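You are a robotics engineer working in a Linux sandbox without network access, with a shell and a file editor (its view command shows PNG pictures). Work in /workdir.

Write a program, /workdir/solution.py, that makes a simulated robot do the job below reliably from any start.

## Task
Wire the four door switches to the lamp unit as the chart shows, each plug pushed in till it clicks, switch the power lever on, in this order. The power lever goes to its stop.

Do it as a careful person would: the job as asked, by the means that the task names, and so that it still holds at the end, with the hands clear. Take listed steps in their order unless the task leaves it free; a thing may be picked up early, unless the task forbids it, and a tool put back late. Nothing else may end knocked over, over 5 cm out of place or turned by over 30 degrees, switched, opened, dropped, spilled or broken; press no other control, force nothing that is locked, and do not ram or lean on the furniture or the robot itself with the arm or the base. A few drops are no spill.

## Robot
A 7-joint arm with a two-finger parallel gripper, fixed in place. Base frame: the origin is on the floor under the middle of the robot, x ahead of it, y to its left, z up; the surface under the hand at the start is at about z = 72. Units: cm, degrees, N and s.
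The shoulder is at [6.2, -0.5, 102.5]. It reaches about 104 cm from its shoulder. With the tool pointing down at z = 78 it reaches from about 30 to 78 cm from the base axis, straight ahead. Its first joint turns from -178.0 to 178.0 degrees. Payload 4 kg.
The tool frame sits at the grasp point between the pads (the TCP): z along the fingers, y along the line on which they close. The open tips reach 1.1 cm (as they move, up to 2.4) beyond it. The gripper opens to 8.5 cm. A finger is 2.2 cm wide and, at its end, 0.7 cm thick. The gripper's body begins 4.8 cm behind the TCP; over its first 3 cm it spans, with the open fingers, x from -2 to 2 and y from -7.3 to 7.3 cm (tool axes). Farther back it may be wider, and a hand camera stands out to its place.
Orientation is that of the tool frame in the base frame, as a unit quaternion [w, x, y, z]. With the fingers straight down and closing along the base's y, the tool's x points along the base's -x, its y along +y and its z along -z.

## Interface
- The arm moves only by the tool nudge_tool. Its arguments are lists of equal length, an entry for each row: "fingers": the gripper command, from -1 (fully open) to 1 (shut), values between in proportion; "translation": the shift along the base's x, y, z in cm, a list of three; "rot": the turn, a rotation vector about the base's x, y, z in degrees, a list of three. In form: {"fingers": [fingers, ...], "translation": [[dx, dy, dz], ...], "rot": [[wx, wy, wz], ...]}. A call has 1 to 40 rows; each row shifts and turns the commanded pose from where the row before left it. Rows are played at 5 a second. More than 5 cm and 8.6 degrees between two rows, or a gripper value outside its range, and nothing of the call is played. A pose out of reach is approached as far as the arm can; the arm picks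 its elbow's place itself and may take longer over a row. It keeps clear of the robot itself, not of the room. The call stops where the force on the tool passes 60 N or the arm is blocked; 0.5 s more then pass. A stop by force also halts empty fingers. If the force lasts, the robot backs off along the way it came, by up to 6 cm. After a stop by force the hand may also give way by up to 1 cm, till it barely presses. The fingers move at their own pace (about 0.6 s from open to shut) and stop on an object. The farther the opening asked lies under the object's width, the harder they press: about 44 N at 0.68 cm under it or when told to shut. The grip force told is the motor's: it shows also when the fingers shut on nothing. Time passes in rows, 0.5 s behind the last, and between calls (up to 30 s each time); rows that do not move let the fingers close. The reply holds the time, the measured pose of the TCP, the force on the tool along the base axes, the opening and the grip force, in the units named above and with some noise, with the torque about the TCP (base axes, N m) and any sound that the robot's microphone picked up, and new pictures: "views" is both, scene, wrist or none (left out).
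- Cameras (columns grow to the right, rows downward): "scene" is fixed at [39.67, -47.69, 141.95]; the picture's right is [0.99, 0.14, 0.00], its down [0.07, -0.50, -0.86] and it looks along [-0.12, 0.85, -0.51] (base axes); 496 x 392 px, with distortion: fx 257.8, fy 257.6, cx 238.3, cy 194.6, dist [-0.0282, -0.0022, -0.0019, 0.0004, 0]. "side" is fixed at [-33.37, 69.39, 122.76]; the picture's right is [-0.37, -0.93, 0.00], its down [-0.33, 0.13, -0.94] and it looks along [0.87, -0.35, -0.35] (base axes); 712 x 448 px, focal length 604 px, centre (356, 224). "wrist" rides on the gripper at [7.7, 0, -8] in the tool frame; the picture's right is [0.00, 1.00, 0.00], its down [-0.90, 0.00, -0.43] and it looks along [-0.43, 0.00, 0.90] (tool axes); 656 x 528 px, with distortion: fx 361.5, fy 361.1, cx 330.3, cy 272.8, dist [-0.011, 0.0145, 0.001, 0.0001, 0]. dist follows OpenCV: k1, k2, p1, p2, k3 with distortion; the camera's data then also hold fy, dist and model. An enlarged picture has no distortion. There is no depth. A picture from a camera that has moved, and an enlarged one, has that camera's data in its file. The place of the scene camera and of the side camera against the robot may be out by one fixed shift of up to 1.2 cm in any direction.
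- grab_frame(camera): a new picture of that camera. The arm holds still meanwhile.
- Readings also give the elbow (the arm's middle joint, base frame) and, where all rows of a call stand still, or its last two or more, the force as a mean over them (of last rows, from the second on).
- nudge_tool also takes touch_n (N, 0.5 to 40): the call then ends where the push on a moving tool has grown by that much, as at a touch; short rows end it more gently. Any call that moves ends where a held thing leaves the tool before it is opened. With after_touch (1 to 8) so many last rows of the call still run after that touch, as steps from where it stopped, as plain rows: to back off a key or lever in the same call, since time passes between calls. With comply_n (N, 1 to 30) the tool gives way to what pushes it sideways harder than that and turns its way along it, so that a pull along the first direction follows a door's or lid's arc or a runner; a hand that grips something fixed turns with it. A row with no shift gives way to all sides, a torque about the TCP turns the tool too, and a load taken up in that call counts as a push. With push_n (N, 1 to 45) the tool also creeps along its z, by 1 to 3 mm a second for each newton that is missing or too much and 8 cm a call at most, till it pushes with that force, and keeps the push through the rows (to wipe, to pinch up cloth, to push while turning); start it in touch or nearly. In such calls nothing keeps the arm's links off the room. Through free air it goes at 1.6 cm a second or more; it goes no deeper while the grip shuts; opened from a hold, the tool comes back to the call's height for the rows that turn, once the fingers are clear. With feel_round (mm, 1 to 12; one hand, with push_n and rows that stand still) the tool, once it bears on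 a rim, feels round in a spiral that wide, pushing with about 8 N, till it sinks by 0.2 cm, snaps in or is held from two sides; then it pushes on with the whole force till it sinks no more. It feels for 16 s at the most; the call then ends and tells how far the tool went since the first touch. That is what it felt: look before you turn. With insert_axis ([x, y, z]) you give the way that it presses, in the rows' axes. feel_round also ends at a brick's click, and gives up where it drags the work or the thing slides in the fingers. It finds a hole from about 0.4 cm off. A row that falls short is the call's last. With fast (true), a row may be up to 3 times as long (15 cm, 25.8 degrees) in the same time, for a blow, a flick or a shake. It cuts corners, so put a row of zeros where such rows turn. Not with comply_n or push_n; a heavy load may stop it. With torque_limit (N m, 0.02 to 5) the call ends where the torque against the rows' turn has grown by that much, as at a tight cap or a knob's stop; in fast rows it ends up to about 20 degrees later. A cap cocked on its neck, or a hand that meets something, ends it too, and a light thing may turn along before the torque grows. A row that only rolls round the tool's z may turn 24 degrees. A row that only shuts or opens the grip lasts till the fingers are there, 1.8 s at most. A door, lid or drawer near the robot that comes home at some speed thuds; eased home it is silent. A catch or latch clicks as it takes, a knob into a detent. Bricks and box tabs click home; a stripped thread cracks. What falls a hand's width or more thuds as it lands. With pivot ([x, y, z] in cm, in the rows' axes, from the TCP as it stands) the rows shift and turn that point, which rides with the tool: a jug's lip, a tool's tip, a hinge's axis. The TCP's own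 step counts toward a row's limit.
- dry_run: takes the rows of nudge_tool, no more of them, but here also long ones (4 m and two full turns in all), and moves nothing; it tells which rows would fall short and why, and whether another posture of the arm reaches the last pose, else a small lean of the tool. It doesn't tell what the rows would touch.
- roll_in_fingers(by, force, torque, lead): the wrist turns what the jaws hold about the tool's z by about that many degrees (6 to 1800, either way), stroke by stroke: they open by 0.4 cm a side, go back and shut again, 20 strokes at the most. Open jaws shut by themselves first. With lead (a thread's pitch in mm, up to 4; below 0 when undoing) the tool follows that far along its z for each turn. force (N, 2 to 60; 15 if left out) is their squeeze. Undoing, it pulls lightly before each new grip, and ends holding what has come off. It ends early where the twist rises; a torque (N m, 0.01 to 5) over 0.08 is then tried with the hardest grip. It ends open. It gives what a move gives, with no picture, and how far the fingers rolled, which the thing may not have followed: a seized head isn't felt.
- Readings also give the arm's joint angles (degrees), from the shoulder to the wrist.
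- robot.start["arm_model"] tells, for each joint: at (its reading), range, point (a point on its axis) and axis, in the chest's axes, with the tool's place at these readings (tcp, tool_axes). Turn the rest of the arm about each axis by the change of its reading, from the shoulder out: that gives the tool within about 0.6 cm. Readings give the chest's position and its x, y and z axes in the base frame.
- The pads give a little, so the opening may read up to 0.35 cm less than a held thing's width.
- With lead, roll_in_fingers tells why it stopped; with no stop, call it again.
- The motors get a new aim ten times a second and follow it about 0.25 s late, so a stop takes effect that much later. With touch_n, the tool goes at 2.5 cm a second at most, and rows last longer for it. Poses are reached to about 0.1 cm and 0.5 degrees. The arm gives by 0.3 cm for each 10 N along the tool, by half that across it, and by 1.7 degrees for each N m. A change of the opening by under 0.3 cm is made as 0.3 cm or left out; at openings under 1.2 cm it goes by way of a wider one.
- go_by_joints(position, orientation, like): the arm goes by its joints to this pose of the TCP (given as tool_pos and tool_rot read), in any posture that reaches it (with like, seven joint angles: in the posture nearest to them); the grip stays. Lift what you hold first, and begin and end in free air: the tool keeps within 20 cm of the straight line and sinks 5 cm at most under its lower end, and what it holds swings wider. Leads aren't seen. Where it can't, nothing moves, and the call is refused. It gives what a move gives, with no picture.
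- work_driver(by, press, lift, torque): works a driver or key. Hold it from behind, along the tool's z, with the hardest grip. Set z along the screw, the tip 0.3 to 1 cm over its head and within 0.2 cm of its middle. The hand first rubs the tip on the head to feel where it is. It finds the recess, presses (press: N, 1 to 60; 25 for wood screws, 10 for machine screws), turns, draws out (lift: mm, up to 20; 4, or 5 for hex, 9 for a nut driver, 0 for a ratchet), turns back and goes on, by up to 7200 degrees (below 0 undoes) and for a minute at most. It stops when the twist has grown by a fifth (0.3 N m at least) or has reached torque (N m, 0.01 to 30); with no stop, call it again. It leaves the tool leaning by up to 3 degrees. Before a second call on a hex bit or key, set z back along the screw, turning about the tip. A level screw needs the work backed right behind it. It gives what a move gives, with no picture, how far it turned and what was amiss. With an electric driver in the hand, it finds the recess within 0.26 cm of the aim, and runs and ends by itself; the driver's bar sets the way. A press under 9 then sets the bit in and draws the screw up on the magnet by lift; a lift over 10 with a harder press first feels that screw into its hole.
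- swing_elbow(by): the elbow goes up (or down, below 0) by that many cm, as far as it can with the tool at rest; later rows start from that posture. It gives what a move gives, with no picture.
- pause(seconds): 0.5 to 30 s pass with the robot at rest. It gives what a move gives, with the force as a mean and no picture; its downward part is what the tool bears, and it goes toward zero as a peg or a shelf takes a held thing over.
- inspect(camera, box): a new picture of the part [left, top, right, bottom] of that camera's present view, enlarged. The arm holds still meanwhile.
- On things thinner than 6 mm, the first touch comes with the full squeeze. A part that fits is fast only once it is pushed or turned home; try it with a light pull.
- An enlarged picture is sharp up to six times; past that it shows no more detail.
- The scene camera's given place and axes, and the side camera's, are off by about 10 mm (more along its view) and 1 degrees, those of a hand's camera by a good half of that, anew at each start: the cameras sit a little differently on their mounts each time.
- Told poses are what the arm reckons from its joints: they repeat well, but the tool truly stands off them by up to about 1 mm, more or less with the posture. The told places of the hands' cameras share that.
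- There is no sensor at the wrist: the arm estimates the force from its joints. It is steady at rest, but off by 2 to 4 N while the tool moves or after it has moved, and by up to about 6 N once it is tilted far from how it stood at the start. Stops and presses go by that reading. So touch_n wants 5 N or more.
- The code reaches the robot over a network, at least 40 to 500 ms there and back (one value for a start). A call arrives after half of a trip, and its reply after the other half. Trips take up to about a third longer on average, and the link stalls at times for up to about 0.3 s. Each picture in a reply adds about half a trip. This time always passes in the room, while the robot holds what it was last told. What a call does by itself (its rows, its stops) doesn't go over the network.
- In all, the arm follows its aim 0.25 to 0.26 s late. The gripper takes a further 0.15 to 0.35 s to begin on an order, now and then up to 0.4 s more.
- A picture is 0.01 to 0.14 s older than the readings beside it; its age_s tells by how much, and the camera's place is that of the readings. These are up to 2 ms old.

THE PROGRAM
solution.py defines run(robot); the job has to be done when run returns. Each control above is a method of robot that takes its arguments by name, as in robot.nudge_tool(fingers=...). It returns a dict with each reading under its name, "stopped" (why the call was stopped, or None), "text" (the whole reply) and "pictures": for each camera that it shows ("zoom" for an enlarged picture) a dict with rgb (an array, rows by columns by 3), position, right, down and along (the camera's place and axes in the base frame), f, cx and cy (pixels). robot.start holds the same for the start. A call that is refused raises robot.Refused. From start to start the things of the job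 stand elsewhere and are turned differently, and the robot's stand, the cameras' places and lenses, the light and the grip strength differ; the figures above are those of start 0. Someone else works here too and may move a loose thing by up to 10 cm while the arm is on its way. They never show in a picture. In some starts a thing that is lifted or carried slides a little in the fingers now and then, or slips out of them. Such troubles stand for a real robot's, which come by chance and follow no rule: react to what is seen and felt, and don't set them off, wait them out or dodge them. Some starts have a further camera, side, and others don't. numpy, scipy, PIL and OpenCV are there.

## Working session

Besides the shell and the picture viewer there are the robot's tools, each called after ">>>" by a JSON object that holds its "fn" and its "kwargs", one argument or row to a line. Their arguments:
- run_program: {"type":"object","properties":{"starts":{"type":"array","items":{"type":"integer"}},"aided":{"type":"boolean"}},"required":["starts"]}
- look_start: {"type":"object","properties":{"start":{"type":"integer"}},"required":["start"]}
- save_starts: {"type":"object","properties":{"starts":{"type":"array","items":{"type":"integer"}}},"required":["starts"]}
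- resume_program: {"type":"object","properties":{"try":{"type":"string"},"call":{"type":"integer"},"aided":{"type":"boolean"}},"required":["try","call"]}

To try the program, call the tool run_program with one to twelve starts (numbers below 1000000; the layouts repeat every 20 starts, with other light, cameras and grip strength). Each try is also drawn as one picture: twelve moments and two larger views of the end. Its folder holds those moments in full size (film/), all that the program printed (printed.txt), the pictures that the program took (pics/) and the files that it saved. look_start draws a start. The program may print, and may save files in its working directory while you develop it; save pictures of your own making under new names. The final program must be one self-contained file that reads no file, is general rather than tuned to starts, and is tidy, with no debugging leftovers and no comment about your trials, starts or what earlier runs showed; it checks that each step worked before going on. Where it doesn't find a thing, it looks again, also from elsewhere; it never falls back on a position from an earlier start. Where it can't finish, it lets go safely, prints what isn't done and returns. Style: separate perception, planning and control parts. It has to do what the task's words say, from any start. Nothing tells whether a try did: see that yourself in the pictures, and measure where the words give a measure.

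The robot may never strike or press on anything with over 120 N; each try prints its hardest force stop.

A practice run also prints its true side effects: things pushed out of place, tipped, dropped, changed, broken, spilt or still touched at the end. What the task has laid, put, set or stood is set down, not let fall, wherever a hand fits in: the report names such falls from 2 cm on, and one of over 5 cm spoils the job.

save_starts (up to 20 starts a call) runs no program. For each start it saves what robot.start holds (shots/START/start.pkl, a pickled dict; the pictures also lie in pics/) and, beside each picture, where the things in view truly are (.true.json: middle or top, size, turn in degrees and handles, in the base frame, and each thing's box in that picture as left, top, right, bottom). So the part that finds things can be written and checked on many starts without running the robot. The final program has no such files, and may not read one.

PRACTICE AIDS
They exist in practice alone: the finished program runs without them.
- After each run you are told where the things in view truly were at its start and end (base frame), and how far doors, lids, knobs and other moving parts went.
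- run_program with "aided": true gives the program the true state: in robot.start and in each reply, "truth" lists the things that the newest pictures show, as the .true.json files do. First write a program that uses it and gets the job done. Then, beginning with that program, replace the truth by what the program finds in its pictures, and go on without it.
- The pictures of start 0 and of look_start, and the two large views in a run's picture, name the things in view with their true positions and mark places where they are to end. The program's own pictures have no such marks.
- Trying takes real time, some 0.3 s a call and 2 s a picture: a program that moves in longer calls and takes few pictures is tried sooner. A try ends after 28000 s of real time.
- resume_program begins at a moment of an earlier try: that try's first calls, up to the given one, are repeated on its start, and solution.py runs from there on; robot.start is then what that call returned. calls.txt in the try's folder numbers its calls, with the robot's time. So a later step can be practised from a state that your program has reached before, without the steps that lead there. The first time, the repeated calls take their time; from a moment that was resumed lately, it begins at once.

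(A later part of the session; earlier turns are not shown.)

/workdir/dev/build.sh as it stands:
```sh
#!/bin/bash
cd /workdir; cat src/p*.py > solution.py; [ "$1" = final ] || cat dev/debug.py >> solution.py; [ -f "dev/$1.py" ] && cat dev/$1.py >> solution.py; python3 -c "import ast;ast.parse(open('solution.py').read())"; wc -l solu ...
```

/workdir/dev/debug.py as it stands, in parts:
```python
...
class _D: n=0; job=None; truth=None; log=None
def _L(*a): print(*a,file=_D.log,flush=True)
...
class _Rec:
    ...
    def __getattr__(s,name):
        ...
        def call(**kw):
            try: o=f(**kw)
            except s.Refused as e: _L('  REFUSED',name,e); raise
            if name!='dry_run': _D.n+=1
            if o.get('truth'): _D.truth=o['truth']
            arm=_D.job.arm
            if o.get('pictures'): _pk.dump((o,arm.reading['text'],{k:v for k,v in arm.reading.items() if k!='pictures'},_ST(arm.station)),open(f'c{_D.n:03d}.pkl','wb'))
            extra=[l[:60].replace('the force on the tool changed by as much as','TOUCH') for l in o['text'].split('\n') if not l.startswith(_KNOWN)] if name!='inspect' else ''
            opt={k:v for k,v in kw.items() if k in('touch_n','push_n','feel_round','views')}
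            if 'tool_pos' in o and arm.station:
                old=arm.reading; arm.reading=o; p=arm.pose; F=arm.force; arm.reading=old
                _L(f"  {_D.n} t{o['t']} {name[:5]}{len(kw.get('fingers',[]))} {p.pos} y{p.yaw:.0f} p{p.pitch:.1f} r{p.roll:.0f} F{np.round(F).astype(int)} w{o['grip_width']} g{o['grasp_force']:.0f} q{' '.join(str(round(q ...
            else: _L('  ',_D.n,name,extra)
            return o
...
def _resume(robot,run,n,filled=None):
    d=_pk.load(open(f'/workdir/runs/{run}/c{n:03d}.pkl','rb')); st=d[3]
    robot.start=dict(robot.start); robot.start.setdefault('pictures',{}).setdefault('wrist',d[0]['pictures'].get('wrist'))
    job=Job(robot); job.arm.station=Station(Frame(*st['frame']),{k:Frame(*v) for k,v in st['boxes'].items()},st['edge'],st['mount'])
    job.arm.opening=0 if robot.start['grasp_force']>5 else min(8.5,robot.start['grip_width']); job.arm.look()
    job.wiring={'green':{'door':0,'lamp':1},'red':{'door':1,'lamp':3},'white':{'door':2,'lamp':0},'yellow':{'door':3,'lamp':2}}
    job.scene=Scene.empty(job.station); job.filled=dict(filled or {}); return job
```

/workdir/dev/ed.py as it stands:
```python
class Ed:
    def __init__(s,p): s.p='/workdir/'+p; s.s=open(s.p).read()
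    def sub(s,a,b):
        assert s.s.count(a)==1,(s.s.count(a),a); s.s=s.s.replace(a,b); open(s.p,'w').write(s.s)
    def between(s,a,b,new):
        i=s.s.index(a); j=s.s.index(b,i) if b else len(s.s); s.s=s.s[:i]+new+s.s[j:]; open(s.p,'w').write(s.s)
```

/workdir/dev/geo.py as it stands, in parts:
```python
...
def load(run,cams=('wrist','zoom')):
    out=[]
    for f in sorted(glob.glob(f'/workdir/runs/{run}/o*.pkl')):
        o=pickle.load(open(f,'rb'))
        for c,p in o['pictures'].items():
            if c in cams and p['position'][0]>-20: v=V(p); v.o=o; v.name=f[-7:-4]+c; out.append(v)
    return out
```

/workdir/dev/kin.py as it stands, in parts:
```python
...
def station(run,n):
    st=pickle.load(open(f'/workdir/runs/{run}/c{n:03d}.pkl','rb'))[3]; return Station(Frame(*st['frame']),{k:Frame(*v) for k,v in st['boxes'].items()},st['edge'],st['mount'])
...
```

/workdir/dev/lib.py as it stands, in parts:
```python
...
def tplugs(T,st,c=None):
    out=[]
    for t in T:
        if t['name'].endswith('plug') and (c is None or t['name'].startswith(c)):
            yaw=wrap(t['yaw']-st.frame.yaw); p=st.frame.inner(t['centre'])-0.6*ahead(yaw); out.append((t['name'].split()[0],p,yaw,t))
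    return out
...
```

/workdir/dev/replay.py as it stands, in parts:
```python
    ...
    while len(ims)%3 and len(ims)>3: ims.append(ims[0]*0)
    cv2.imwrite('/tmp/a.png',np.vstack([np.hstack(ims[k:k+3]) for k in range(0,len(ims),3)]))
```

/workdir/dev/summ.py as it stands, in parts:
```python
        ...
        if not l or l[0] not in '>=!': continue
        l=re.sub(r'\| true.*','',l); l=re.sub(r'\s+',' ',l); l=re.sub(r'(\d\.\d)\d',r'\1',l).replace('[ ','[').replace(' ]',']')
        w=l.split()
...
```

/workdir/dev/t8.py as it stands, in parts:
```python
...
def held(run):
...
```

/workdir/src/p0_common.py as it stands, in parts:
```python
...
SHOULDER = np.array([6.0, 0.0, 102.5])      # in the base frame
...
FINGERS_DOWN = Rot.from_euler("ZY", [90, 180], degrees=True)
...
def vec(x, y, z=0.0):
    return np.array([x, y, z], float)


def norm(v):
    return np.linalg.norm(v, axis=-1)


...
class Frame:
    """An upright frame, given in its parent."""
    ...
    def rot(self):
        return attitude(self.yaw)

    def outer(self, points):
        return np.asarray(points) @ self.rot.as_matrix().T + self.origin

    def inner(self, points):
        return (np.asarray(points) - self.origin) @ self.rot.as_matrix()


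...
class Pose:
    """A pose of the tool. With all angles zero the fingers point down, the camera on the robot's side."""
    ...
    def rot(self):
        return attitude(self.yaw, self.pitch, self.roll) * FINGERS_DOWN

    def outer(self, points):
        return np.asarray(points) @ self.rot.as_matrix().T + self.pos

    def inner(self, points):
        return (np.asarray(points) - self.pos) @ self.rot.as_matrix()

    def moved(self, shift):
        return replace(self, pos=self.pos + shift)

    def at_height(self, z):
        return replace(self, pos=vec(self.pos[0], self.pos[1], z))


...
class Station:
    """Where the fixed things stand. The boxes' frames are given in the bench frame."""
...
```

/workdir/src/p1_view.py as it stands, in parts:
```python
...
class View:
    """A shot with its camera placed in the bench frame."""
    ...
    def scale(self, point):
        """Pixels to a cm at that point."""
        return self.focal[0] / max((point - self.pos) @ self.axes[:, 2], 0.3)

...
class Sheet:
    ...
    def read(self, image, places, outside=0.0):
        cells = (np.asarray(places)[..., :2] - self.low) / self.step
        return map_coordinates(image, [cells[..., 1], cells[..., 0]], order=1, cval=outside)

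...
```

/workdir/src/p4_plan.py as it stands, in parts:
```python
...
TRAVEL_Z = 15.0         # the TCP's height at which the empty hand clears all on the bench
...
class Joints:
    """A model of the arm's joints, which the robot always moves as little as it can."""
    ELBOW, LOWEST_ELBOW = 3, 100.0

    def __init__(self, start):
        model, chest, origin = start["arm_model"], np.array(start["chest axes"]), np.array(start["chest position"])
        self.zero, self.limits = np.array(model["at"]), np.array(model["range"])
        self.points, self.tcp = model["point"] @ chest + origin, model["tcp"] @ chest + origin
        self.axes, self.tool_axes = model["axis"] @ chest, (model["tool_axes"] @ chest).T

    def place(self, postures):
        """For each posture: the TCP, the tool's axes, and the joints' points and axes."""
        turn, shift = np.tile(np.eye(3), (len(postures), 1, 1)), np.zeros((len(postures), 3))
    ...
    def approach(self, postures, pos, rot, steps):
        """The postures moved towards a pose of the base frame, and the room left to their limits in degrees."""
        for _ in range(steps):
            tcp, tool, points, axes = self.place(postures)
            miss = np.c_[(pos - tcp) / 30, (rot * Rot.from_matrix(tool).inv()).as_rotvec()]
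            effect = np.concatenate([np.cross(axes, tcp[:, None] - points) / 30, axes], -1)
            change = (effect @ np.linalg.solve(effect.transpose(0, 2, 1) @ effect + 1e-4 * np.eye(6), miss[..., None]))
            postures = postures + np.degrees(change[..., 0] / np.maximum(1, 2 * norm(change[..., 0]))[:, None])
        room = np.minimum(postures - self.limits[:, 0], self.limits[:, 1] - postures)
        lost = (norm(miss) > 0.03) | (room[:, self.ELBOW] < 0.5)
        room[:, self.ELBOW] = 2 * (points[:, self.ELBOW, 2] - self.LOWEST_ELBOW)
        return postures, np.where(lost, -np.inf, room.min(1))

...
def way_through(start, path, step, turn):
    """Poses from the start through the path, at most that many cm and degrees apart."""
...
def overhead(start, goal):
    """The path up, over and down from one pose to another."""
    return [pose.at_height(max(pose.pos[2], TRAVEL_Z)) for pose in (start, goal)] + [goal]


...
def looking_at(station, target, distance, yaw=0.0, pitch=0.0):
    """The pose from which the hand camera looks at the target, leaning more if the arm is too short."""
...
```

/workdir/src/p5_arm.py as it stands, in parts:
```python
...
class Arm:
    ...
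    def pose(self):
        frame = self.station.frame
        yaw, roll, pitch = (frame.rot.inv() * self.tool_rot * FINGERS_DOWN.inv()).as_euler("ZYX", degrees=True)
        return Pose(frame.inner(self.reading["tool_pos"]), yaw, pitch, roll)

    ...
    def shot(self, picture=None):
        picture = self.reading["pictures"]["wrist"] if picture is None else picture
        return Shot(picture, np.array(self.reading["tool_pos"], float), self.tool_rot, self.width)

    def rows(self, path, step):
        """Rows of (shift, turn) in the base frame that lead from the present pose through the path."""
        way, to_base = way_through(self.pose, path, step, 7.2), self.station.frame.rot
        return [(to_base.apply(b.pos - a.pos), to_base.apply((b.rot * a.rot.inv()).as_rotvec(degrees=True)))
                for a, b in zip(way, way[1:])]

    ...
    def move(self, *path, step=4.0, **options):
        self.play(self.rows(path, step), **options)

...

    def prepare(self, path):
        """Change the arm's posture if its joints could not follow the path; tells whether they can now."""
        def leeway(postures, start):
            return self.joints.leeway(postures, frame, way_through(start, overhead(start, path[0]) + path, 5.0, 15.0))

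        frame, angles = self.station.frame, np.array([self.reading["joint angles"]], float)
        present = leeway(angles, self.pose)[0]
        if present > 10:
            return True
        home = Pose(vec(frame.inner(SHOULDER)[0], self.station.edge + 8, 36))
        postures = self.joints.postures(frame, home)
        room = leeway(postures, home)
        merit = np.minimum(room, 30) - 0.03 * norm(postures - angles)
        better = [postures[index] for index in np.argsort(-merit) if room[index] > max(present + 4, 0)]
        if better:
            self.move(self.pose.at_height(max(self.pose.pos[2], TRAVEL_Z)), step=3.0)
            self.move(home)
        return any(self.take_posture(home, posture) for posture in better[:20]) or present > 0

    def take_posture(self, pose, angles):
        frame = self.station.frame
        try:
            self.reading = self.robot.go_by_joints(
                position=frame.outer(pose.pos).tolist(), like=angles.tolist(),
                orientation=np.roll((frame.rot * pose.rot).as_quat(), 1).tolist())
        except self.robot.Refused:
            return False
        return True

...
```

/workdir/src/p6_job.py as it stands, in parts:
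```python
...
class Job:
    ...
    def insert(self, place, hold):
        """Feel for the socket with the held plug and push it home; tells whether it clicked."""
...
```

```bash
cd /workdir; L(){ sed -n "/^ \+$2 /,/^ \+$3 /p" runs/$1/log.txt | sed 's/ q[-0-9 ]*//; s/  */ /g; s/stopped in row/stop/; s/: the force on the tool.*//' | cut -c1-${4:-150}; }; L 019_start42 251 262; echo; L 019_start42 457 465 ; echo; L 019_start44 328 343
```

```text
 251 t663.8 nudge3 [-35.44 3.09 3.22] y7 p9.8 r-14 F[1 0 3] w1.64 g29
= pick Hold([-0.4 0. 2.57] p9.8) | true y[-39.28 3.23 0.45] 9/90h1.3 y[-35. 3.9 0.55] 6/90h1.3
> carry [Pose([-37.19 2.87 5.97] y7 p10 r0), Pose([-38.22 0.93 5.97] y-68 p10 r0), Pose([-38.38 -0.9 5.97] y-111 p10 r0), Pose([-38.53 -3.34 5.97] y-1
 252 t676.6 nudge40 [-36.6 -13.52 5.91] y-43 p9.8 r0 F[-1 1 0] w1.64 g29{'touch_n': 14} 
 253 t686.9 nudge21 [-16.02 -9.26 10.36] y0 p10.0 r0 F[-2 0 -2] w1.64 g29{'touch_n': 14} 
= carry True 
 254 inspect 
= nose_sag 0.12 | true y[-35.9 -2.32 0.45] 51/90h1.3 y[-16.16 -8.54 7.65] 0/90h1.7
= checked_hold Hold([-0.4 0. 2.57] p9.8) | true y[-35.9 -2.32 0.45] 51/90h1.3 y[-16.16 -8.54 7.65] 0/90h1.7
 255 t692.5 nudge11 [-15.92 -4.4 6.66] y0 p9.5 r-0 F[0 0 1] w1.64 g29{'touch_n': 14} 
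 256 t693.7 nudge1 [-16.01 -3.71 6.71] y-0 p9.5 r-0 F[ 0 -1 -1] w1.64 g29
 257 t694.8 nudge1 [-15.95 -3.82 6.66] y-0 p9.8 r0 F[-1 0 -1] w1.64 g28
 258 t697.9 nudge19 [-16.02 -3.32 6.65] y-0 p9.7 r0 F[ 0 -1 -1] w1.64 g29{'touch_n': 11} ['stop 11
 259 t699.6 nudge4 [-16.02 -3.92 6.63] y-0 p9.8 r-0 F[0 3 0] w1.64 g29
 260 t700.7 nudge1 [-15.9 -3.88 7.04] y-0 p9.8 r-0 F[-1 0 -2] w1.64 g29
 261 t701.8 nudge1 [-16.01 -3.8 7.08] y-0 p9.8 r-0 F[0 1 0] w1.64 g29
 262 t702.9 nudge1 [-16. -3.83 7.06] y0 p9.7 r-0 F[0 0 0] w1.64 g29

 457 t1239.3 nudge7 [ 20.75 -17.46 2.69] y60 p10.0 r0 F[1 0 1] w2.96 g0{'touch_n': 7} 
= lower_onto -0.02 
 458 t1241.2 nudge3 [ 20.76 -17.44 2.73] y60 p9.9 r0 F[1 0 1] w1.6 g30
= pick Hold([-0.46 -0. 2.2 ] p9.9) | true g[ 19.03 -16.55 0.85] -121/97h1.7 g[22.71 -6.15 1.35] 160/50h3.6
> carry [Pose([ 20.77 -17.43 5.58] y60 p10 r0), Pose([ 17.66 -16.89 5.58] y4 p10 r0), Pose([ 15.21 -15.95 5.58] y4 p10 r0), Pose([ 12.76 -15. 7.65] y4
 459 t1254.0 nudge27 [-1.85 -9.41 10.08] y0 p10.0 r-0 F[1 1 0] w1.6 g29{'touch_n': 14} 
= carry True 
 460 inspect 
= nose_sag -0.50 | true g[-1.95 -7.72 8.15] -180/97h1.8 g[21.52 -6.44 0.45] -35/90h1.3
= checked_hold Hold([-0.55 -0. 1.71] p9.9) | true g[-1.95 -7.72 8.15] -180/97h1.8 g[21.52 -6.44 0.45] -35/90h1.3
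 461 t1259.5 nudge11 [-2.01 -4.36 6.28] y0 p10.1 r-0 F[1 0 1] w1.6 g29{'touch_n': 14} 
 462 t1260.6 nudge1 [-1.98 -3.83 5.72] y0 p9.6 r0 F[ 0 -1 1] w1.6 g29
 463 t1261.7 nudge1 [-2. -3.87 5.74] y0 p10.0 r-0 F[1 0 0] w1.6 g29
 464 t1265.9 nudge19 [-1.84 -2.62 5.78] y-0 p9.6 r-0 F[2 0 0] w1.6 g29{'touch_n': 11} ['stop 16
 465 t1271.1 nudge27 [-1.86 -1.27 5.44] y-0 p7.3 r0 F[ 1 -3 0] w1.6 g29{'touch_n': 32} ['stop 22

 328 t817.0 nudge7 [-40.71 -12.02 2.73] y-122 p10.1 r0 F[1 0 1] w3.0 g0{'touch_n': 7} 
= lower_onto 0.02 
 329 t818.8 nudge3 [-40.7 -12.02 2.75] y-122 p10.1 r0 F[1 0 1] w1.6 g44
= pick Hold([-0.49 -0. 2.22] p10.1) | true y[-39.44 6.45 0.47] -8/90h1.3 y[-40.29 -12.28 0.97] -123/78h2.1
> carry [Pose([-40.72 -12.04 5.6 ] y-122 p10 r0), Pose([-38.23 -12.7 5.6 ] y-47 p10 r0), Pose([-35.42 -12.55 5.6 ] y-15 p10 r0), Pose([-33.03 -12.15 5
 330 t833.1 nudge37 [-16.02 -9.31 10.12] y0 p10.2 r0 F[0 0 0] w1.6 g44{'touch_n': 14} 
= carry True 
 331 inspect 
= nose_sag 0.46 | true y[-32.78 -3.61 0.47] 56/90h1.3 y[-16.03 -9.12 8.27] -0/77h2.1
= checked_hold Hold([-0.41 0. 2.68] p10.1) | true y[-32.78 -3.61 0.47] 56/90h1.3 y[-16.03 -9.12 8.27] -0/77h2.1
 332 t838.5 nudge11 [-16.02 -4.36 6.19] y-0 p10.2 r0 F[0 0 1] w1.6 g44{'touch_n': 14} 
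 333 t839.7 nudge1 [-16.03 -3.84 6.83] y0 p10.3 r-0 F[ 0 -1 0] w1.6 g44
 334 t840.8 nudge1 [-16.04 -3.86 6.72] y0 p9.9 r-0 F[0 0 1] w1.6 g44
 335 t844.8 nudge19 [-16.16 -2.87 6.69] y0 p9.7 r-0 F[ 0 -2 1] w1.6 g44{'touch_n': 11} ['stop 16
 336 t851.0 nudge27 [-16.02 -2.19 6.43] y0 p5.3 r-0 F[ 4 -30 8] w1.6 g43{'touch_n': 32} 
 337 t853.8 nudge10 [-15.99 -2.34 6.29] y0 p9.3 r-0 F[ 1 -5 -5] w1.6 g44
= push False 
 338 t856.5 nudge9 [-16.02 -3.73 6.83] y0 p10.1 r0 F[1 0 1] w1.6 g43
 339 t857.5 nudge1 [-16.12 -3.88 7.07] y-0 p10.1 r0 F[1 1 0] w1.6 g44
 340 t858.5 nudge1 [-15.99 -3.87 7.04] y-0 p9.9 r-0 F[0 0 0] w1.6 g44
 341 t859.6 nudge1 [-16. -3.87 7.06] y-0 p10.1 r0 F[0 0 0] w1.6 g44
 342 t863.7 nudge19 [-16.11 -2.84 7.03] y-0 p9.7 r-0 F[ 0 -1 0] w1.6 g43{'touch_n': 11} ['stop 16
 343 t870.4 nudge27 [-16.19 -2.63 7.04] y0 p4.3 r-0 F[ 0 -3 1] w1.6 g44{'touch_n': 32} ['stop 27: the arm was blocked; the commanded pose i']
```

```bash
cd /workdir; L(){ sed -n "/^ \+$2 /,/^ \+$3 /p" runs/$1/log.txt | sed 's/  */ /g; s/stopped in row/stop/; s/: the force on the tool.*//; s/| true.*//' | cut -c1-${4:-190}; }; L 019_start44 40 48; echo; L 019_start44 253 254 ; L 019_start44 310 311; grep -n "calibrate" runs/019_start44/log.txt | head -2;  python3 - <<'EOF'
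import pickle,numpy as np
for r in ('019_start44','019_start42'):
    import glob
    d=pickle.load(open(sorted(glob.glob(f'/workdir/runs/{r}/c*.pkl'))[20],'rb')); st=d[3]; o,y=st['frame']; a=np.radians(y); R=np.array([[np.cos(a),np.sin(a)],[-np.sin(a),np.cos(a)]]); print(R@(np.array([6,0])-o[:2]),st['edge'])
    last=None
    for f in sorted(glob.glob(f'/workdir/runs/{r}/c*.pkl'),key=lambda s:int(s.split('/c')[-1][:-4])):
        for t in pickle.load(open(f,'rb'))[0].get('truth',[]):
            if 'tray' in t['name']:
                p=np.round(R@(np.array(t['centre'][:2])-o[:2]),0)
                if last is None or abs(p-last).max()>0.9: print(f[-9:],p,t.get('size'),t['yaw']); last=p
EOF
```

```text
 40 t89.4 nudge7 [-10.98 -9.19 22.83] y-0 p10.2 r-0 F[ 1 -1 0] w8.51 g0 q108 37 70 98 140 -62 15 
 41 t90.5 nudge1 [-10.99 -9.18 22.8 ] y-0 p10.1 r-0 F[ 1 -1 0] w8.51 g0 q108 38 70 98 140 -62 15 {'views': 'wrist'} 
= calibrate [, 0.04] 
 42 t96.7 nudge6 [-11.08 -5.02 30.89] y-1 p28.0 r0 F[-1 -1 0] w8.51 g0 q100 17 41 100 175 -40 -15 ['out of reach, approached as far as the arm can: row 4 (row 4']
 43 t97.7 nudge1 [-11.08 -5.02 30.9 ] y-1 p28.0 r0 F[-1 -1 -1] w8.51 g0 q100 17 41 100 175 -40 -15 {'views': 'wrist'} 
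 44 t99.5 nudge1 [-11.08 -5.02 30.9 ] y-1 p28.0 r0 F[-1 -1 -1] w8.51 g0 q100 17 41 100 175 -40 -15 
 45 t101.3 nudge5 [ 4.17 -10.43 36.02] y0 p-0.0 r1 F[1 0 0] w8.51 g0 q74 23 47 77 163 -87 16 
 46 t103.3 go_by0 [ 4.28 -10.47 36. ] y-0 p-0.0 r0 F[ 1 -1 0] w8.51 g0 q86 30 70 77 152 -91 26 
 47 t106.7 nudge9 [-10.55 -6.96 36.7 ] y-0 p21.6 r-0 F[ 1 -1 0] w8.51 g0 q108 64 127 89 106 -107 37 ['out of reach, approached as far as the arm can: row 5 (row 5']
 48 t107.7 nudge1 [-10.51 -6.99 36.71] y-0 p21.6 r0 F[1 0 0] w8.51 g0 q108 63 127 89 106 -107 38 {'views': 'wrist'} 

 253 t585.1 nudge3 [-35.12 -3.79 3.03] y16 p10.1 r-0 F[ 1 -1 1] w1.6 g44 q107 66 51 72 127 -56 9 
= pick Hold([-0.48 0. 2.51] p10.1) 
> carry [Pose([-35.13 -3.79 5.88] y16 p10 r0), Pose([-36.77 -5.6 5.88] y-59 p10 r0), Pose([-37.5 -7.19 5.88] y-100 p10 r0), Pose([-38.12 -9.4 5.88] y-100 p10 r0)]
 254 t594.3 nudge40 [-38.66 -11.52 5.9 ] y-99 p10.3 r0 F[1 0 1] w1.6 g43 q108 69 48 52 143 -80 -127 {'touch_n': 14} ['out of reach, approached as far as the arm can: row 24 (row ']
 310 t775.6 nudge40 [-38.02 -14.12 5.94] y-69 p19.7 r-0 F[ 1 0 -1] w1.63 g44 q109 63 24 58 175 -72 -117 {'touch_n': 14} 
 311 t776.6 nudge25 [-38.01 -14.2 6. ] y-68 p19.7 r-0 F[ 2 0 -1] w1.63 g44 q109 62 24 59 175 -71 -116 {'touch_n': 14} ['out of reach, approached as far as the arm can: row 1 (row 1']
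24:= calibrate [, 0.17] 
43:= calibrate [, 0.04] 
[  4.25825456 -55.96689535] -18.48588146927827
/c005.pkl [26. -0.] [11.0, 16.0, 4.0] -45.0
[-10.2303373  -60.78842595] -17.924519700671546
/c009.pkl [26.  0.] [11.0, 16.0, 4.0] -45.0
/c452.pkl [29. -3.] [11.0, 16.0, 4.0] -2.0
/c460.pkl [29. -2.] [11.0, 16.0, 4.0] -2.0
```

```bash
cd /workdir/dev; cat kin.py | head -30; python3 - <<'EOF'
from lib import *
from kin import station
st0=pickle.load(open('/workdir/shots/4/start.pkl','rb')) if glob.glob('/workdir/shots/4/start.pkl') else None
print(np.array(st0['arm_model']['range']).tolist())
J=Joints(st0); st=station('019_start44',43); fr=st.frame
def trace(q,start,path):
    q=np.array([q],float)
    for p in way_through(start,path,5,15):
        q,r=J.approach(q,fr.outer(p.pos),fr.rot*p.rot,3); print(p.pos,round(p.yaw),round(p.pitch),q[0].round(),r.round())
g=looking_at(st,vec(-11,34,16),52,0,40); print(g)
s=Pose(vec(-11,-9.2,22.8),0,10); trace([108,38,70,98,140,-62,15],s,overhead(s,g))
EOF
grep -n "out of reach" /workdir/runs/019_start44/calls.txt | head -3; python3 - <<'EOF'
import pickle
for n in (43,48):
    print(pickle.load(open(f'/workdir/runs/019_start44/c{n:03d}.pkl','rb'))[1][-420:])
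EOF
```

```text
from lib import *
import re
class Kin:
    def __init__(s,m): s.at=np.array(m['at']); s.p=np.array(m['point']); s.a=np.array(m['axis']); s.a/=norm(s.a)[:,None]; s.tcp=np.array(m['tcp']); s.R=np.array(m['tool_axes']).T
    def fk(s,q):
        R=np.eye(3); t=np.zeros(3); P=[];A=[]
        for i in range(7):
            P.append(R@s.p[i]+t); A.append(R@s.a[i]); Ri=Rot.from_rotvec(s.a[i]*np.radians(q[i]-s.at[i])).as_matrix()
            t=t+R@(s.p[i]-Ri@s.p[i]); R=R@Ri
        x=R@s.tcp+t; P=np.array(P);A=np.array(A)
        return x+[0,0,102.5],R@s.R,np.vstack([np.cross(A,x-P).T,A.T]),P+[0,0,102.5]
    def solve(s,q,x,R,W=np.ones(7),it=8):
        q=np.array(q,float)
        for _ in range(it):
            y,Q,J,_=s.fk(q); e=np.r_[x-y,Rot.from_matrix(R@Q.T).as_rotvec()]
            q+=np.degrees(W*(J.T@np.linalg.solve((J*W)@J.T+1e-6*np.eye(6),e)))
        return q
K=Kin(pickle.load(open('/workdir/shots/1/start.pkl','rb'))['arm_model'])
def logq(run):
    out=[]
    for l in open(f'/workdir/runs/{run}/log.txt'):
        m=re.match(r"  (\d+) t([\d.]+) (\D+)(\d+) \[(.*?)\] y(\S+) p(\S+) r(\S+) .* q([-\d ]+)",l)
        if m: out.append((int(m[1]),m[3],int(m[4]),Pose(np.array(m[5].split(),float),float(m[6]),float(m[7]),float(m[8])),np.array(m[9].split(),float)))
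    return out
def station(run,n):
    st=pickle.load(open(f'/workdir/runs/{run}/c{n:03d}.pkl','rb'))[3]; return Station(Frame(*st['frame']),{k:Frame(*v) for k,v in st['boxes'].items()},st['edge'],st['mount'])
def follow(st,q,a,b,W=np.ones(7),n=12):
    for u in np.linspace(0,1,n+1):
        p=Pose(a.pos+u*(b.pos-a.pos),a.yaw+u*(b.yaw-a.yaw),a.pitch+u*(b.pitch-a.pitch),a.roll+u*(b.roll-a.roll))
        q=K.solve(q,st.frame.outer(p.pos),(st.frame.rot*p.rot).as_matrix(),W,3)
[[-175.0, 175.0], [-126.0, 126.0], [-175.0, 175.0], [2.0, 145.0], [-175.0, 175.0], [-117.0, 117.0], [-175.0, 175.0]]
Pose(pos=array([-11.  ,  -2.21,  36.43]), yaw=0, pitch=np.float64(40.0), roll=0.0)
[-11.   -9.2  22.8] 0 10 [108.  37.  70.  98. 140. -62.  16.] [35.]
[-11.   -9.2  22.8] 0 10 [108.  37.  70.  98. 140. -62.  16.] [35.]
[-11.    -7.45  26.21] 0 18 [113.  34.  74.  99. 141. -57.  16.] [34.]
[-11.    -5.7   29.61] 0 25 [118.  31.  78. 100. 142. -51.  15.] [33.]
[-11.    -3.96  33.02] 0 32 [123.  29.  82. 101. 143. -44.  14.] [32.]
[-11.    -2.21  36.43] 0 40 [128.  27.  86. 102. 143. -38.  14.] [32.]
[-11.    -2.21  36.43] 0 40 [128.  27.  86. 102. 143. -38.  14.] [32.]
-0.07]
grip_width: 8.51
grasp_force: 0.0
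joint angles: [99.6, 17.1, 41.4, 100.1, 175.2, -40.0, -14.7]
elbow: [4.59, 12.69, 142.6]
out of reach, approached as far as the arm can: row 4 (row 4: the arm would meet the robot's body; short by 3.1 cm and 6.0 degrees)
joints allow a turn about the tool's z of: [0.0, -190.0]
chest position: [-0.0, -0.03, 102.49]
chest axes: [[1.0, 0.0, 0.0], [0.0, 1.0, 0.0], [0.0, 0.0, 1.0]]
rip_width: 8.51
grasp_force: 0.0
joint angles: [108.4, 63.6, 127.3, 88.9, 106.0, -106.8, 37.4]
elbow: [-4.51, 36.49, 120.7]
out of reach, approached as far as the arm can: row 5 (row 5: the arm would meet the robot's body; short by 2.3 cm and 3.0 degrees)
joints allow a turn about the tool's z of: [210.0, 0.0]
chest position: [-0.0, -0.03, 102.49]
chest axes: [[1.0, 0.0001, 0.0], [-0.0001, 1.0, 0.0], [0.0, 0.0, 1.0]]
```

```bash
cd /workdir; grep "go_by" runs/019_start44/log.txt | cut -c1-120; cat > dev/e3.py <<'EOF'
import json as _js
def _run(robot):
    V=_js.load(open('/workdir/dev/var.json'))
    W={'green':{'door':0,'lamp':1},'red':{'door':1,'lamp':3},'white':{'door':2,'lamp':0},'yellow':{'door':3,'lamp':2}}
    job=_resume(robot,V['run'],V['n'],{tuple(p):c for c,*ps in V.get('filled',[]) for p in ps}); arm=job.arm
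    exec(open('/workdir/dev/exp.py').read(),{**globals(),**locals()})
EOF
cat > dev/exp.py <<'EOF'
def dry(path,step=5):
    sh,tu=np.transpose(arm.rows(path,step),(1,0,2)).tolist()
    o=robot.dry_run(fingers=[-1]*len(sh),translation=sh,rot=tu); print(len(sh),{k:v for k,v in o.items() if k!='text'},o['text'][:400])
g=looking_at(job.station,vec(-11,34,16),52,0,40)
dry([g]); dry([replace(g,pitch=0)]); dry([replace(arm.pose,pitch=40)]); dry([replace(g,yaw=30)]); dry([g.moved(vec(0,8,0))]); dry([g.moved(vec(0,0,-6))])
EOF
echo '{"run":"019_start44","n":41}' > dev/var.json; dev/build.sh e3
```

```text
  3 t7.2 go_by0 [ 4.26  8.03 36.01] y0 p-0.3 r-0 F[ 1 -1 -2] w8.51 g0 q7 37 -74 74 35 94 150  
  14 t36.9 go_by0 [ 5.02 -9.87 35.99] y0 p0.1 r0 F[-1 -1  0] w8.51 g0 q85 29 69 78 152 -91 26  
  32 t74.3 go_by0 [  5.25 -10.32  35.95] y-0 p0.1 r0 F[ 1 -1  0] w8.51 g0 q85 30 71 78 152 -91 26  
  46 t103.3 go_by0 [  4.28 -10.47  36.  ] y-0 p-0.0 r0 F[ 1 -1  0] w8.51 g0 q86 30 70 77 152 -91 26  
  53 t117.4 go_by0 [  4.28 -10.46  35.96] y-0 p0.1 r-0 F[ 2 -1 -1] w8.51 g0 q83 28 64 77 155 -90 23  
  262 t622.9 go_by0 [  4.25 -10.51  36.02] y0 p-0.2 r-0 F[ 1 -1  0] w2.96 g0 q86 30 70 77 152 -92 26  
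  303 t746.5 go_by0 [  4.2  -10.49  35.95] y0 p-0.1 r-0 F[1 0 0] w8.51 g0 q80 26 57 77 159 -88 20  
  319 t794.4 go_by0 [  4.26 -10.46  36.  ] y0 p-0.1 r-0 F[ 1 -1 -1] w3.0 g0 q83 28 64 77 155 -90 23  
  433 t1153.8 go_by0 [  4.23 -10.47  36.01] y-0 p0.0 r0 F[ 2  0 -1] w2.96 g0 q86 30 70 77 152 -91 26  
1917 solution.py
```

>>> {"fn": "resume_program", "kwargs": {
  "try": "019_start44",
  "call": 41
}}

```text
start 44: the program ran to its end; ended at 94 s after 7 calls; force stops 0; side effects: none; picture: runs/020_start44/film.png
truly, at the start (base frame, cm): green test lead middle [45.4, 29.0, 72.2]; green plug middle [53.6, 38.0, 72.6], turned -62.0 degrees; green plug middle [55.8, 34.0, 72.6], turned -62.0 degrees; red test lead middle [29.9, 51.4, 72.2]; red plug middle [20.2, 56.6, 72.6], turned 67.0 degrees; red plug middle [22.0, 60.8, 72.6], turned 67.0 degrees; white test lead middle [30.3, 39.1, 72.2]; white plug middle [39.2, 31.2, 72.6], turned -143.0 degrees; white plug middle [35.6, 28.4, 72.6], turned -143.0 degrees; yellow test lead middle [16.8, 67.6, 72.2]; yellow plug middle [22.6, 78.1, 72.6], turned -40.0 degrees; yellow plug middle [26.1, 75.1, 72.6], turned -40.0 degrees; power lever middle [43.5, 44.5, 81.1], turned to -22.0 degrees (shut -22.0, open 22.0)
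truly, at the end (base frame, cm): green test lead middle [45.4, 29.0, 72.2]; green plug middle [53.6, 38.0, 72.6], turned -62.0 degrees; green plug middle [55.8, 34.0, 72.6], turned -62.0 degrees; red test lead middle [29.9, 51.4, 72.2]; red plug middle [20.2, 56.6, 72.6], turned 67.0 degrees; red plug middle [22.0, 60.8, 72.6], turned 67.0 degrees; white test lead middle [30.3, 39.1, 72.2]; white plug middle [39.2, 31.2, 72.6], turned -143.0 degrees; white plug middle [35.6, 28.4, 72.6], turned -143.0 degrees; yellow test lead middle [16.8, 67.6, 72.2]; yellow plug middle [22.6, 78.1, 72.6], turned -40.0 degrees; yellow plug middle [26.1, 75.1, 72.6], turned -40.0 degrees; power lever middle [43.5, 44.5, 81.1], turned to -22.0 degrees (shut -22.0, open 22.0); round mirror knob middle [5.3, 66.8, 72.8], turned -45.0 degrees; wiring chart middle [52.5, 77.2, 85.3], turned -41.0 degrees; green unlock button middle [0.7, 70.7, 73.0], turned -51.0 degrees
truly, parts that move: power lever turns from -22 (shut) to 22 (open) degrees: -22 at the start, -22 to -22 on the way, -22 at the end
5 {'stopped': None, 'would fall short': "row 4, 5 (row 4: the arm would meet the robot's body; short by 3.1 cm and 6.0 degrees; another posture of the arm reaches the last pose)", 'pictures': {}} would fall short: row 4, 5 (row 4: the arm would meet the robot's body; short by 3.1 cm and 6.0 degrees; another posture of the arm reaches the last pose)
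4 {'stopped': None, 'every row is in reach': '', 'pictures': {}} every row is in reach
5 {'stopped': None, 'would fall short': "row 4, 5 (row 4: the arm would meet the robot's body; short by 0.0 cm and 6.0 degrees; another posture of the arm reaches the last pose)", 'pictures': {}} would fall short: row 4, 5 (row 4: the arm would meet the robot's body; short by 0.0 cm and 6.0 degrees; another posture of the arm reaches the last pose)
6 {'stopped': None, 'every row is in reach': '', 'pictures': {}} every row is in reach
5 {'stopped': None, 'every row is in reach': '', 'pictures': {}} every row is in reach
5 {'stopped': None, 'would fall short': "row 4, 5 (row 4: the arm would meet the robot's body; short by 0.9 cm and 3.0 degrees; another posture of the arm reaches the last pose)", 'pictures': {}} would fall short: row 4, 5 (row 4: the arm would meet the robot's body; short by 0.9 cm and 3.0 degrees; another posture of the arm reaches the last pose)
real 2 cpu 1
```

```bash
cd /workdir; cat > /tmp/edit2.py <<'EOF'
import sys; sys.path.insert(0,'/workdir/dev')
from ed import Ed
e=Ed('src/p4_plan.py')
e.sub('''    ELBOW, LOWEST_ELBOW = 3, 100.0
''','''    ELBOW = 3
    ELBOW_BOUNDS = np.array([-4.5, -999.0, 100.0])      # it stays ahead of the robot's body and above the bench
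''')
e.sub("2 * (points[:, self.ELBOW, 2] - self.LOWEST_ELBOW)","2 * (points[:, self.ELBOW] - self.ELBOW_BOUNDS).min(1)")
e=Ed('src/p5_arm.py')
e.sub('''    def rows(self, path, step):
        """Rows of (shift, turn) in the base frame that lead from the present pose through the path."""
        way, to_base = way_through(self.pose, path, step, 7.2), self.station.frame.rot
''','''    def rows(self, path, step, turn=7.2):
        """Rows of (shift, turn) in the base frame that lead from the present pose through the path."""
        way, to_base = way_through(self.pose, path, step, turn), self.station.frame.rot
''')
e.between('    def prepare(','    def take_posture(','''    def can_follow(self, path):
        """Whether the robot says that it can go over to the path and along it from its present posture."""
        path = path[::1 + len(path) // 26] + path[-1:]
        shifts, turns = np.transpose(self.rows(overhead(self.pose, path[0]) + path, 99.0, 90.0), (1, 0, 2)).tolist()
        try:
            return "would fall short" not in self.robot.dry_run(fingers=[0] * len(shifts), translation=shifts, rot=turns)
        except self.robot.Refused:
            return True

    def prepare(self, path):
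        """Change the arm's posture if its joints could not follow the path; tells whether they can now."""
        def leeway(postures, start):
            return self.joints.leeway(postures, frame, way_through(start, overhead(start, path[0]) + path, 5.0, 15.0))

        frame, angles = self.station.frame, np.array([self.reading["joint angles"]], float)
        present = leeway(angles, self.pose)[0] if self.can_follow(path) else -np.inf
        if present > 10:
            return True
        home = Pose(vec(frame.inner(SHOULDER)[0], self.station.edge + 8, 36))
        postures = self.joints.postures(frame, home)
        room = leeway(postures, home)
        merit = np.minimum(room, 30) - 0.03 * norm(postures - angles)
        better = [postures[index] for index in np.argsort(-merit) if room[index] > max(present + 4, 0)]
        if better:
            self.move(self.pose.at_height(max(self.pose.pos[2], TRAVEL_Z)), step=3.0)
            self.move(home)
        taken = []
        for posture in better[:40]:
            if len(taken) < 3 and all(norm(posture - other) > 60 for other in taken) and self.take_posture(home, posture):
                if self.can_follow(path):
                    return True
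                taken.append(posture)
        return self.can_follow(path)

''')
EOF
python3 /tmp/edit2.py; python3 - <<'EOF'
import sys; sys.path.insert(0,'/workdir/dev')
from ed import Ed
e=Ed('dev/debug.py')
e.sub("            if name!='dry_run': _D.n+=1\n","            if name=='dry_run':\n                if 'would fall short' in o: _L('! DRY',o['text'][18:70].replace(' ','_'))\n                return o\n            _D.n+=1\n")
EOF
cd dev; cat > held.py <<'EOF'
from lib import *
import os
def collect():
    out=[]
    for f in sorted(glob.glob('/workdir/runs/*/c*.pkl')):
        run=f.split('/')[-2]
        if int(run[:3])<8: continue
        o,text,rd,st=pickle.load(open(f,'rb'))
        if 'zoom' not in o['pictures'] or not o.get('truth') or rd['grasp_force']<5 or st is None: continue
        st=Station(Frame(*st['frame']),{k:Frame(*v) for k,v in st['boxes'].items()},st['edge'],st['mount'])
        sh=shot(o,'zoom',rd); yaw,roll,pitch=(st.frame.rot.inv()*sh.tool_rot*FINGERS_DOWN.inv()).as_euler('ZYX',degrees=True); pose=Pose(st.frame.inner(sh.tool_pos),yaw,pitch,roll)
        T=tplugs(o['truth'],st)
        if not T: continue
        c,p,y,t=min(T,key=lambda t:norm(t[1]-pose.pos))
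        if norm(p-pose.pos)>4.5: continue
        out.append(dict(name=run+'/'+f.split('/')[-1][:-4],view=(sh,dict(frame=(st.frame.origin,st.frame.yaw),boxes={k:(b.origin,b.yaw) for k,b in st.boxes.items()},edge=st.edge,mount=st.mount)),o=o,rd=rd,colour=c,p=p,yaw=y,tilt=t['tilt'],h=t['foot_top_z'][1]-t['foot_top_z'][0],pose=(pose.pos,yaw,pitch,roll)))
        out[-1]['view']=out[-1]['view'][1]
    pickle.dump(out,open('/workdir/dev/held.pkl','wb'))
def load():
    D=pickle.load(open('/workdir/dev/held.pkl','rb'))
    for d in D:
        st=d['view']; st=Station(Frame(*st['frame']),{k:Frame(*v) for k,v in st['boxes'].items()},st['edge'],st['mount']); d['view']=View(shot(d['o'],'zoom',d['rd']),st); d['pose']=Pose(*d['pose'])
    return D
if __name__=='__main__':
    collect(); D=load(); print(len(D))
    for i,d in enumerate(D): print(i,d['name'],d['colour'],(d['p']-d['pose'].pos).round(1),round(d['yaw']),d['tilt'],'h%.1f'%d['h'],'P%.0f'%d['pose'].pitch,d['rd']['grip_width'])
EOF
python3 held.py | cut -c1-90 | awk 'NR==1||1' | head -90
```

```text
Traceback (most recent call last):
  File "/workdir/dev/held.py", line 25, in <module>
    collect(); D=load(); print(len(D))
    ~~~~~~~^^
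  File "/workdir/dev/held.py", line 8, in collect
    o,text,rd,st=pickle.load(open(f,'rb'))
                 ~~~~~~~~~~~^^^^^^^^^^^^^^
EOFError: Ran out of input
```

```bash
cd /workdir/dev; sed -i "s/if int(run\[:3\])<8: continue/if int(run[:3])<8 or os.path.getsize(f)<1000: continue/" held.py; python3 held.py | sed 's/_start/s/; s/  */ /g' | cut -c1-70 | paste - - | head -60; du -sh /workdir/runs; df -h /workdir | tail -1
```

```text
1.7G	/workdir/runs
/dev/vda        252G  3.2G   78G   4% /Traceback (most recent call last):
  File "/workdir/dev/held.py", line 25, in <module>
    collect(); D=load(); print(len(D))
    ~~~~~~~^^
  File "/workdir/dev/held.py", line 8, in collect
    o,text,rd,st=pickle.load(open(f,'rb'))
                 ~~~~~~~~~~~^^^^^^^^^^^^^^
EOFError: Ran out of input
```

```bash
cd /workdir/dev; python3 - <<'EOF'
s=open('held.py').read()
s=s.replace("        o,text,rd,st=pickle.load(open(f,'rb'))\n","        try: o,text,rd,st=pickle.load(open(f,'rb'))\n        except Exception: print('bad',f,os.path.getsize(f)); continue\n")
open('held.py','w').write(s)
EOF
python3 held.py | sed 's/_start/s/; s/  */ /g' | cut -c1-70 | paste - - | head -60
```

```text
bad /workdir/runs/009s26/c003.pkl 1042924	85
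0 010s26/c038 white [ 0.7 -0.3 -2.1] -113 90 h1.4 P10 1.61	1 010s26/c041 white [ 0.1 0.7 -2.1] -1 90 h1.4 P10 1.61
2 012s26/c010 white [ 0.7 -0.3 -2. ] -112 91 h1.3 P10 1.61	3 012s26/c013 white [ 0.1 0.7 -2.1] 0 90 h1.3 P10 1.61
4 014s21/c038 white [ 0.5 -0.3 -2. ] -126 90 h1.3 P10 1.6	5 014s21/c040 white [-0. 0.5 -2. ] 0 89 h1.3 P10 1.6
6 014s21/c055 white [ 0.6 -0.1 -2.1] -98 90 h1.3 P10 1.6	7 014s21/c057 white [ 0. 0.6 -2.3] 0 93 h1.6 P10 1.6
8 014s21/c084 white [ 0.1 0.6 -2.4] -15 90 h1.5 P10 1.68	9 014s21/c086 white [-0.1 0.6 -2.4] 1 90 h1.6 P10 1.68
10 014s21/c112 white [ 0.1 0.6 -2.5] -14 90 h1.6 P10 1.68	11 014s21/c114 white [-0.1 0.6 -2.5] 1 90 h1.5 P10 1.68
12 014s21/c141 white [ 0.1 0.5 -2.5] -17 90 h1.6 P10 1.73	13 014s21/c143 white [-0.1 0.6 -2.5] 2 90 h1.6 P10 1.73
14 014s21/c171 white [ 0.1 0.6 -2.5] -17 90 h1.7 P10 1.73	15 014s21/c173 white [-0.1 0.6 -2.5] 2 90 h1.7 P10 1.73
16 014s21/c199 white [ 0.1 0.6 -2.3] -17 90 h1.6 P10 1.73	17 014s21/c201 white [-0. 0.6 -2.3] 1 90 h1.6 P10 1.73
18 014s21/c228 white [ 0.2 0.6 -2.4] -23 90 h1.5 P10 1.63	19 014s21/c230 white [ 0. 0.6 -2.5] 1 90 h1.6 P10 1.63
20 014s21/c250 red [-1.3 0.4 -2.1] 72 90 h1.3 P25 1.6	21 014s21/c253 red [-0. 1.4 -2.1] 0 90 h1.3 P25 1.6
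22 014s21/c268 red [-0.8 0.2 -2. ] 76 90 h1.4 P10 1.63	23 014s21/c270 red [ 0. 0.7 -2.1] 0 90 h1.4 P10 1.63
24 014s21/c285 yellow [ 0.2 0.5 -2.1] -24 90 h1.3 P10 1.6	25 014s21/c288 yellow [-0. 0.7 -2.1] 0 90 h1.3 P10 1.6
26 014s21/c332 yellow [-0.6 0.6 -2.4] 41 90 h1.3 P10 1.6	27 014s21/c334 yellow [-0. 0.8 -2.5] 1 90 h1.3 P10 1.6
28 014s21/c350 green [ 0. 0.5 -2. ] -11 91 h1.4 P5 1.6	29 014s21/c352 green [-0.2 0.4 -2. ] 17 91 h1.4 P5 1.6
30 014s26/c038 white [ 0.6 -0.3 -2. ] -112 90 h1.3 P10 1.61	31 014s26/c040 white [ 0. 0.6 -2. ] 0 90 h1.3 P10 1.61
32 014s26/c057 white [ 0.7 -0.1 -2.1] -102 90 h1.3 P10 1.61	33 014s26/c059 white [ 0.1 0.7 -2. ] -1 90 h1.3 P10 1.61
34 014s26/c074 red [-0.6 0.5 -2. ] 56 90 h1.3 P10 1.61	35 014s26/c077 red [ 0.1 0.8 -2.1] 0 90 h1.3 P10 1.61
36 014s26/c093 red [-0.8 0.3 -2. ] 79 90 h1.3 P10 1.61	37 014s26/c095 red [-0. 0.9 -2. ] 1 90 h1.4 P10 1.61
38 014s26/c111 yellow [ 0.4 0.6 -2.1] -25 90 h1.3 P10 1.61	39 014s26/c113 yellow [ 0.7 0.3 -2.1] -66 90 h1.4 P10 1.61
40 014s26/c170 yellow [ 0.4 0.7 -2. ] -26 90 h1.3 P10 1.61	41 014s26/c173 yellow [ 0.1 0.7 -2. ] 0 90 h1.3 P10 1.61
42 014s26/c205 yellow [-0.6 0.3 -2.1] 70 90 h1.3 P10 1.61	43 014s26/c207 yellow [-0. 0.7 -2.2] 0 90 h1.3 P10 1.61
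44 014s26/c223 green [-0.3 0.5 -2. ] 33 90 h1.3 P10 1.61	45 014s26/c226 green [ 0.1 0.7 -2.1] 0 90 h1.3 P10 1.61
46 014s26/c247 green [ 0.5 0.4 -2.1] -47 90 h1.3 P10 1.61	47 014s26/c249 green [ 0. 0.5 -2.1] 0 90 h1.4 P10 1.61
48 015s21/c051 white [ 0. 0.8 -2.2] 0 92 h1.5 P10 1.6	49 015s21/c068 white [-0.1 0.6 -2.1] 0 90 h1.4 P10 1.6
50 015s21/c088 red [-0. 1.2 -2.3] 0 92 h1.4 P20 1.6	51 015s21/c111 red [ 0. 0.9 -2.2] 1 90 h1.3 P10 1.6
52 015s21/c133 yellow [ 0.1 0.7 -2.2] 0 90 h1.4 P10 1.6	53 015s21/c168 yellow [-0.1 0.8 -2.1] -1 91 h1.3 P10 1.6
54 015s21/c193 green [-0. 0.5 -2. ] 0 91 h1.4 P5 1.6	55 015s21/c270 green [ 0. 1.8 -2.4] -179 90 h1.4 P10 1.6
56 015s40/c061 white [-0.1 0.8 -2.1] 0 90 h1.4 P10 1.58	57 015s40/c079 white [-0. 0.8 -2. ] 0 90 h1.3 P10 1.58
58 015s40/c178 red [-0. 0.9 -2. ] 0 90 h1.4 P10 1.58	59 015s40/c228 red [-0.1 1.1 -2.3] 1 91 h1.4 P10 1.58
60 015s40/c283 yellow [-0. 1. -2.] 0 90 h1.3 P10 1.58	61 015s40/c306 yellow [ 0. 1.1 -2.2] 0 90 h1.4 P10 1.58
62 015s40/c339 green [-0. 1. -2.1] 0 90 h1.4 P10 1.58	63 015s40/c357 green [-0.1 1.2 -2.2] 0 90 h1.3 P15 1.58
64 016s21/c017 green [ 0. 0.6 -2.5] 0 97 h1.8 P5 1.6	65 019s42/c074 white [-0.1 0.6 -2.3] 0 90 h1.4 P10 1.6
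66 019s42/c090 white [-0.1 0.6 -2.3] 0 90 h1.4 P10 1.6	67 019s42/c113 red [-0.2 0.6 -2.3] 0 88 h1.4 P10 1.6
68 019s42/c254 yellow [-0.1 0.7 -2.7] 0 90 h1.7 P10 1.64	69 019s42/c409 yellow [-0.2 0.8 -2.2] 0 90 h1.4 P10 1.6
70 019s42/c460 green [-0.1 1.7 -1.9] -180 97 h1.8 P10 1.6	71 019s42/c535 green [-0.2 0.7 -2.2] 0 87 h1.5 P10 1.6
72 019s42/c719 yellow [-0. 0.7 -2.5] -1 90 h1.4 P10 1.64	73 019s42/c960 red [-0.1 1.6 -2.1] -180 93 h1.5 P10 1.6
74 019s44/c116 white [ 0. 0.6 -2.2] 0 90 h1.4 P10 1.6	75 019s44/c272 red [ 0.1 0.6 -2.2] 0 91 h1.4 P10 1.6
76 019s44/c291 red [-0.1 0.7 -2.6] 0 90 h1.3 P10 1.6	77 019s44/c331 yellow [-0. 0.2 -1.8] 0 77 h2.1 P10 1.6
78 019s44/c395 yellow [-0. 0.8 -2.7] 1 90 h1.4 P10 1.6	79 019s44/c443 yellow [-0. 0.3 -2.2] 0 69 h2.6 P10 1.6
80 019s44/c484 yellow [-0.1 1.7 -2.3] 180 88 h1.4 P10 1.6	81 019s44/c525 green [-0. 0.5 -2.5] 1 90 h1.5 P10 1.63
82 019s44/c570 green [-0. 0.8 -2.2] 0 89 h1.3 P15 1.6	83 019s44/c588 green [ 0.1 0.5 -2.2] 1 90 h1.3 P10 1.6
84 019s44/c622 white [ 0. 1.9 -2.2] 180 90 h1.4 P10 1.6	
```

```bash
cd /workdir/dev; python3 - <<'EOF'
from held import *
D=load(); ims=[]
for i in (48,56,58,61,64,68,70,77,79,80,84,67):
    d=D[i]; im=d['view'].rgb[...,::-1][:,178:478].copy(); cv2.putText(im,f"{i} t{d['tilt']}",(5,20),0,.6,(255,0,255),2); ims.append(cv2.resize(im,None,fx=.85,fy=.85,interpolation=cv2.INTER_AREA))
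print(D[48]['view'].rgb.shape,D[48]['view'].scale(D[48]['p']))
cv2.imwrite('/tmp/a.png',np.vstack([np.hstack(ims[:6]),np.hstack(ims[6:])]))
EOF
```

```text
(527, 656, 3) 72.87785837175444
```

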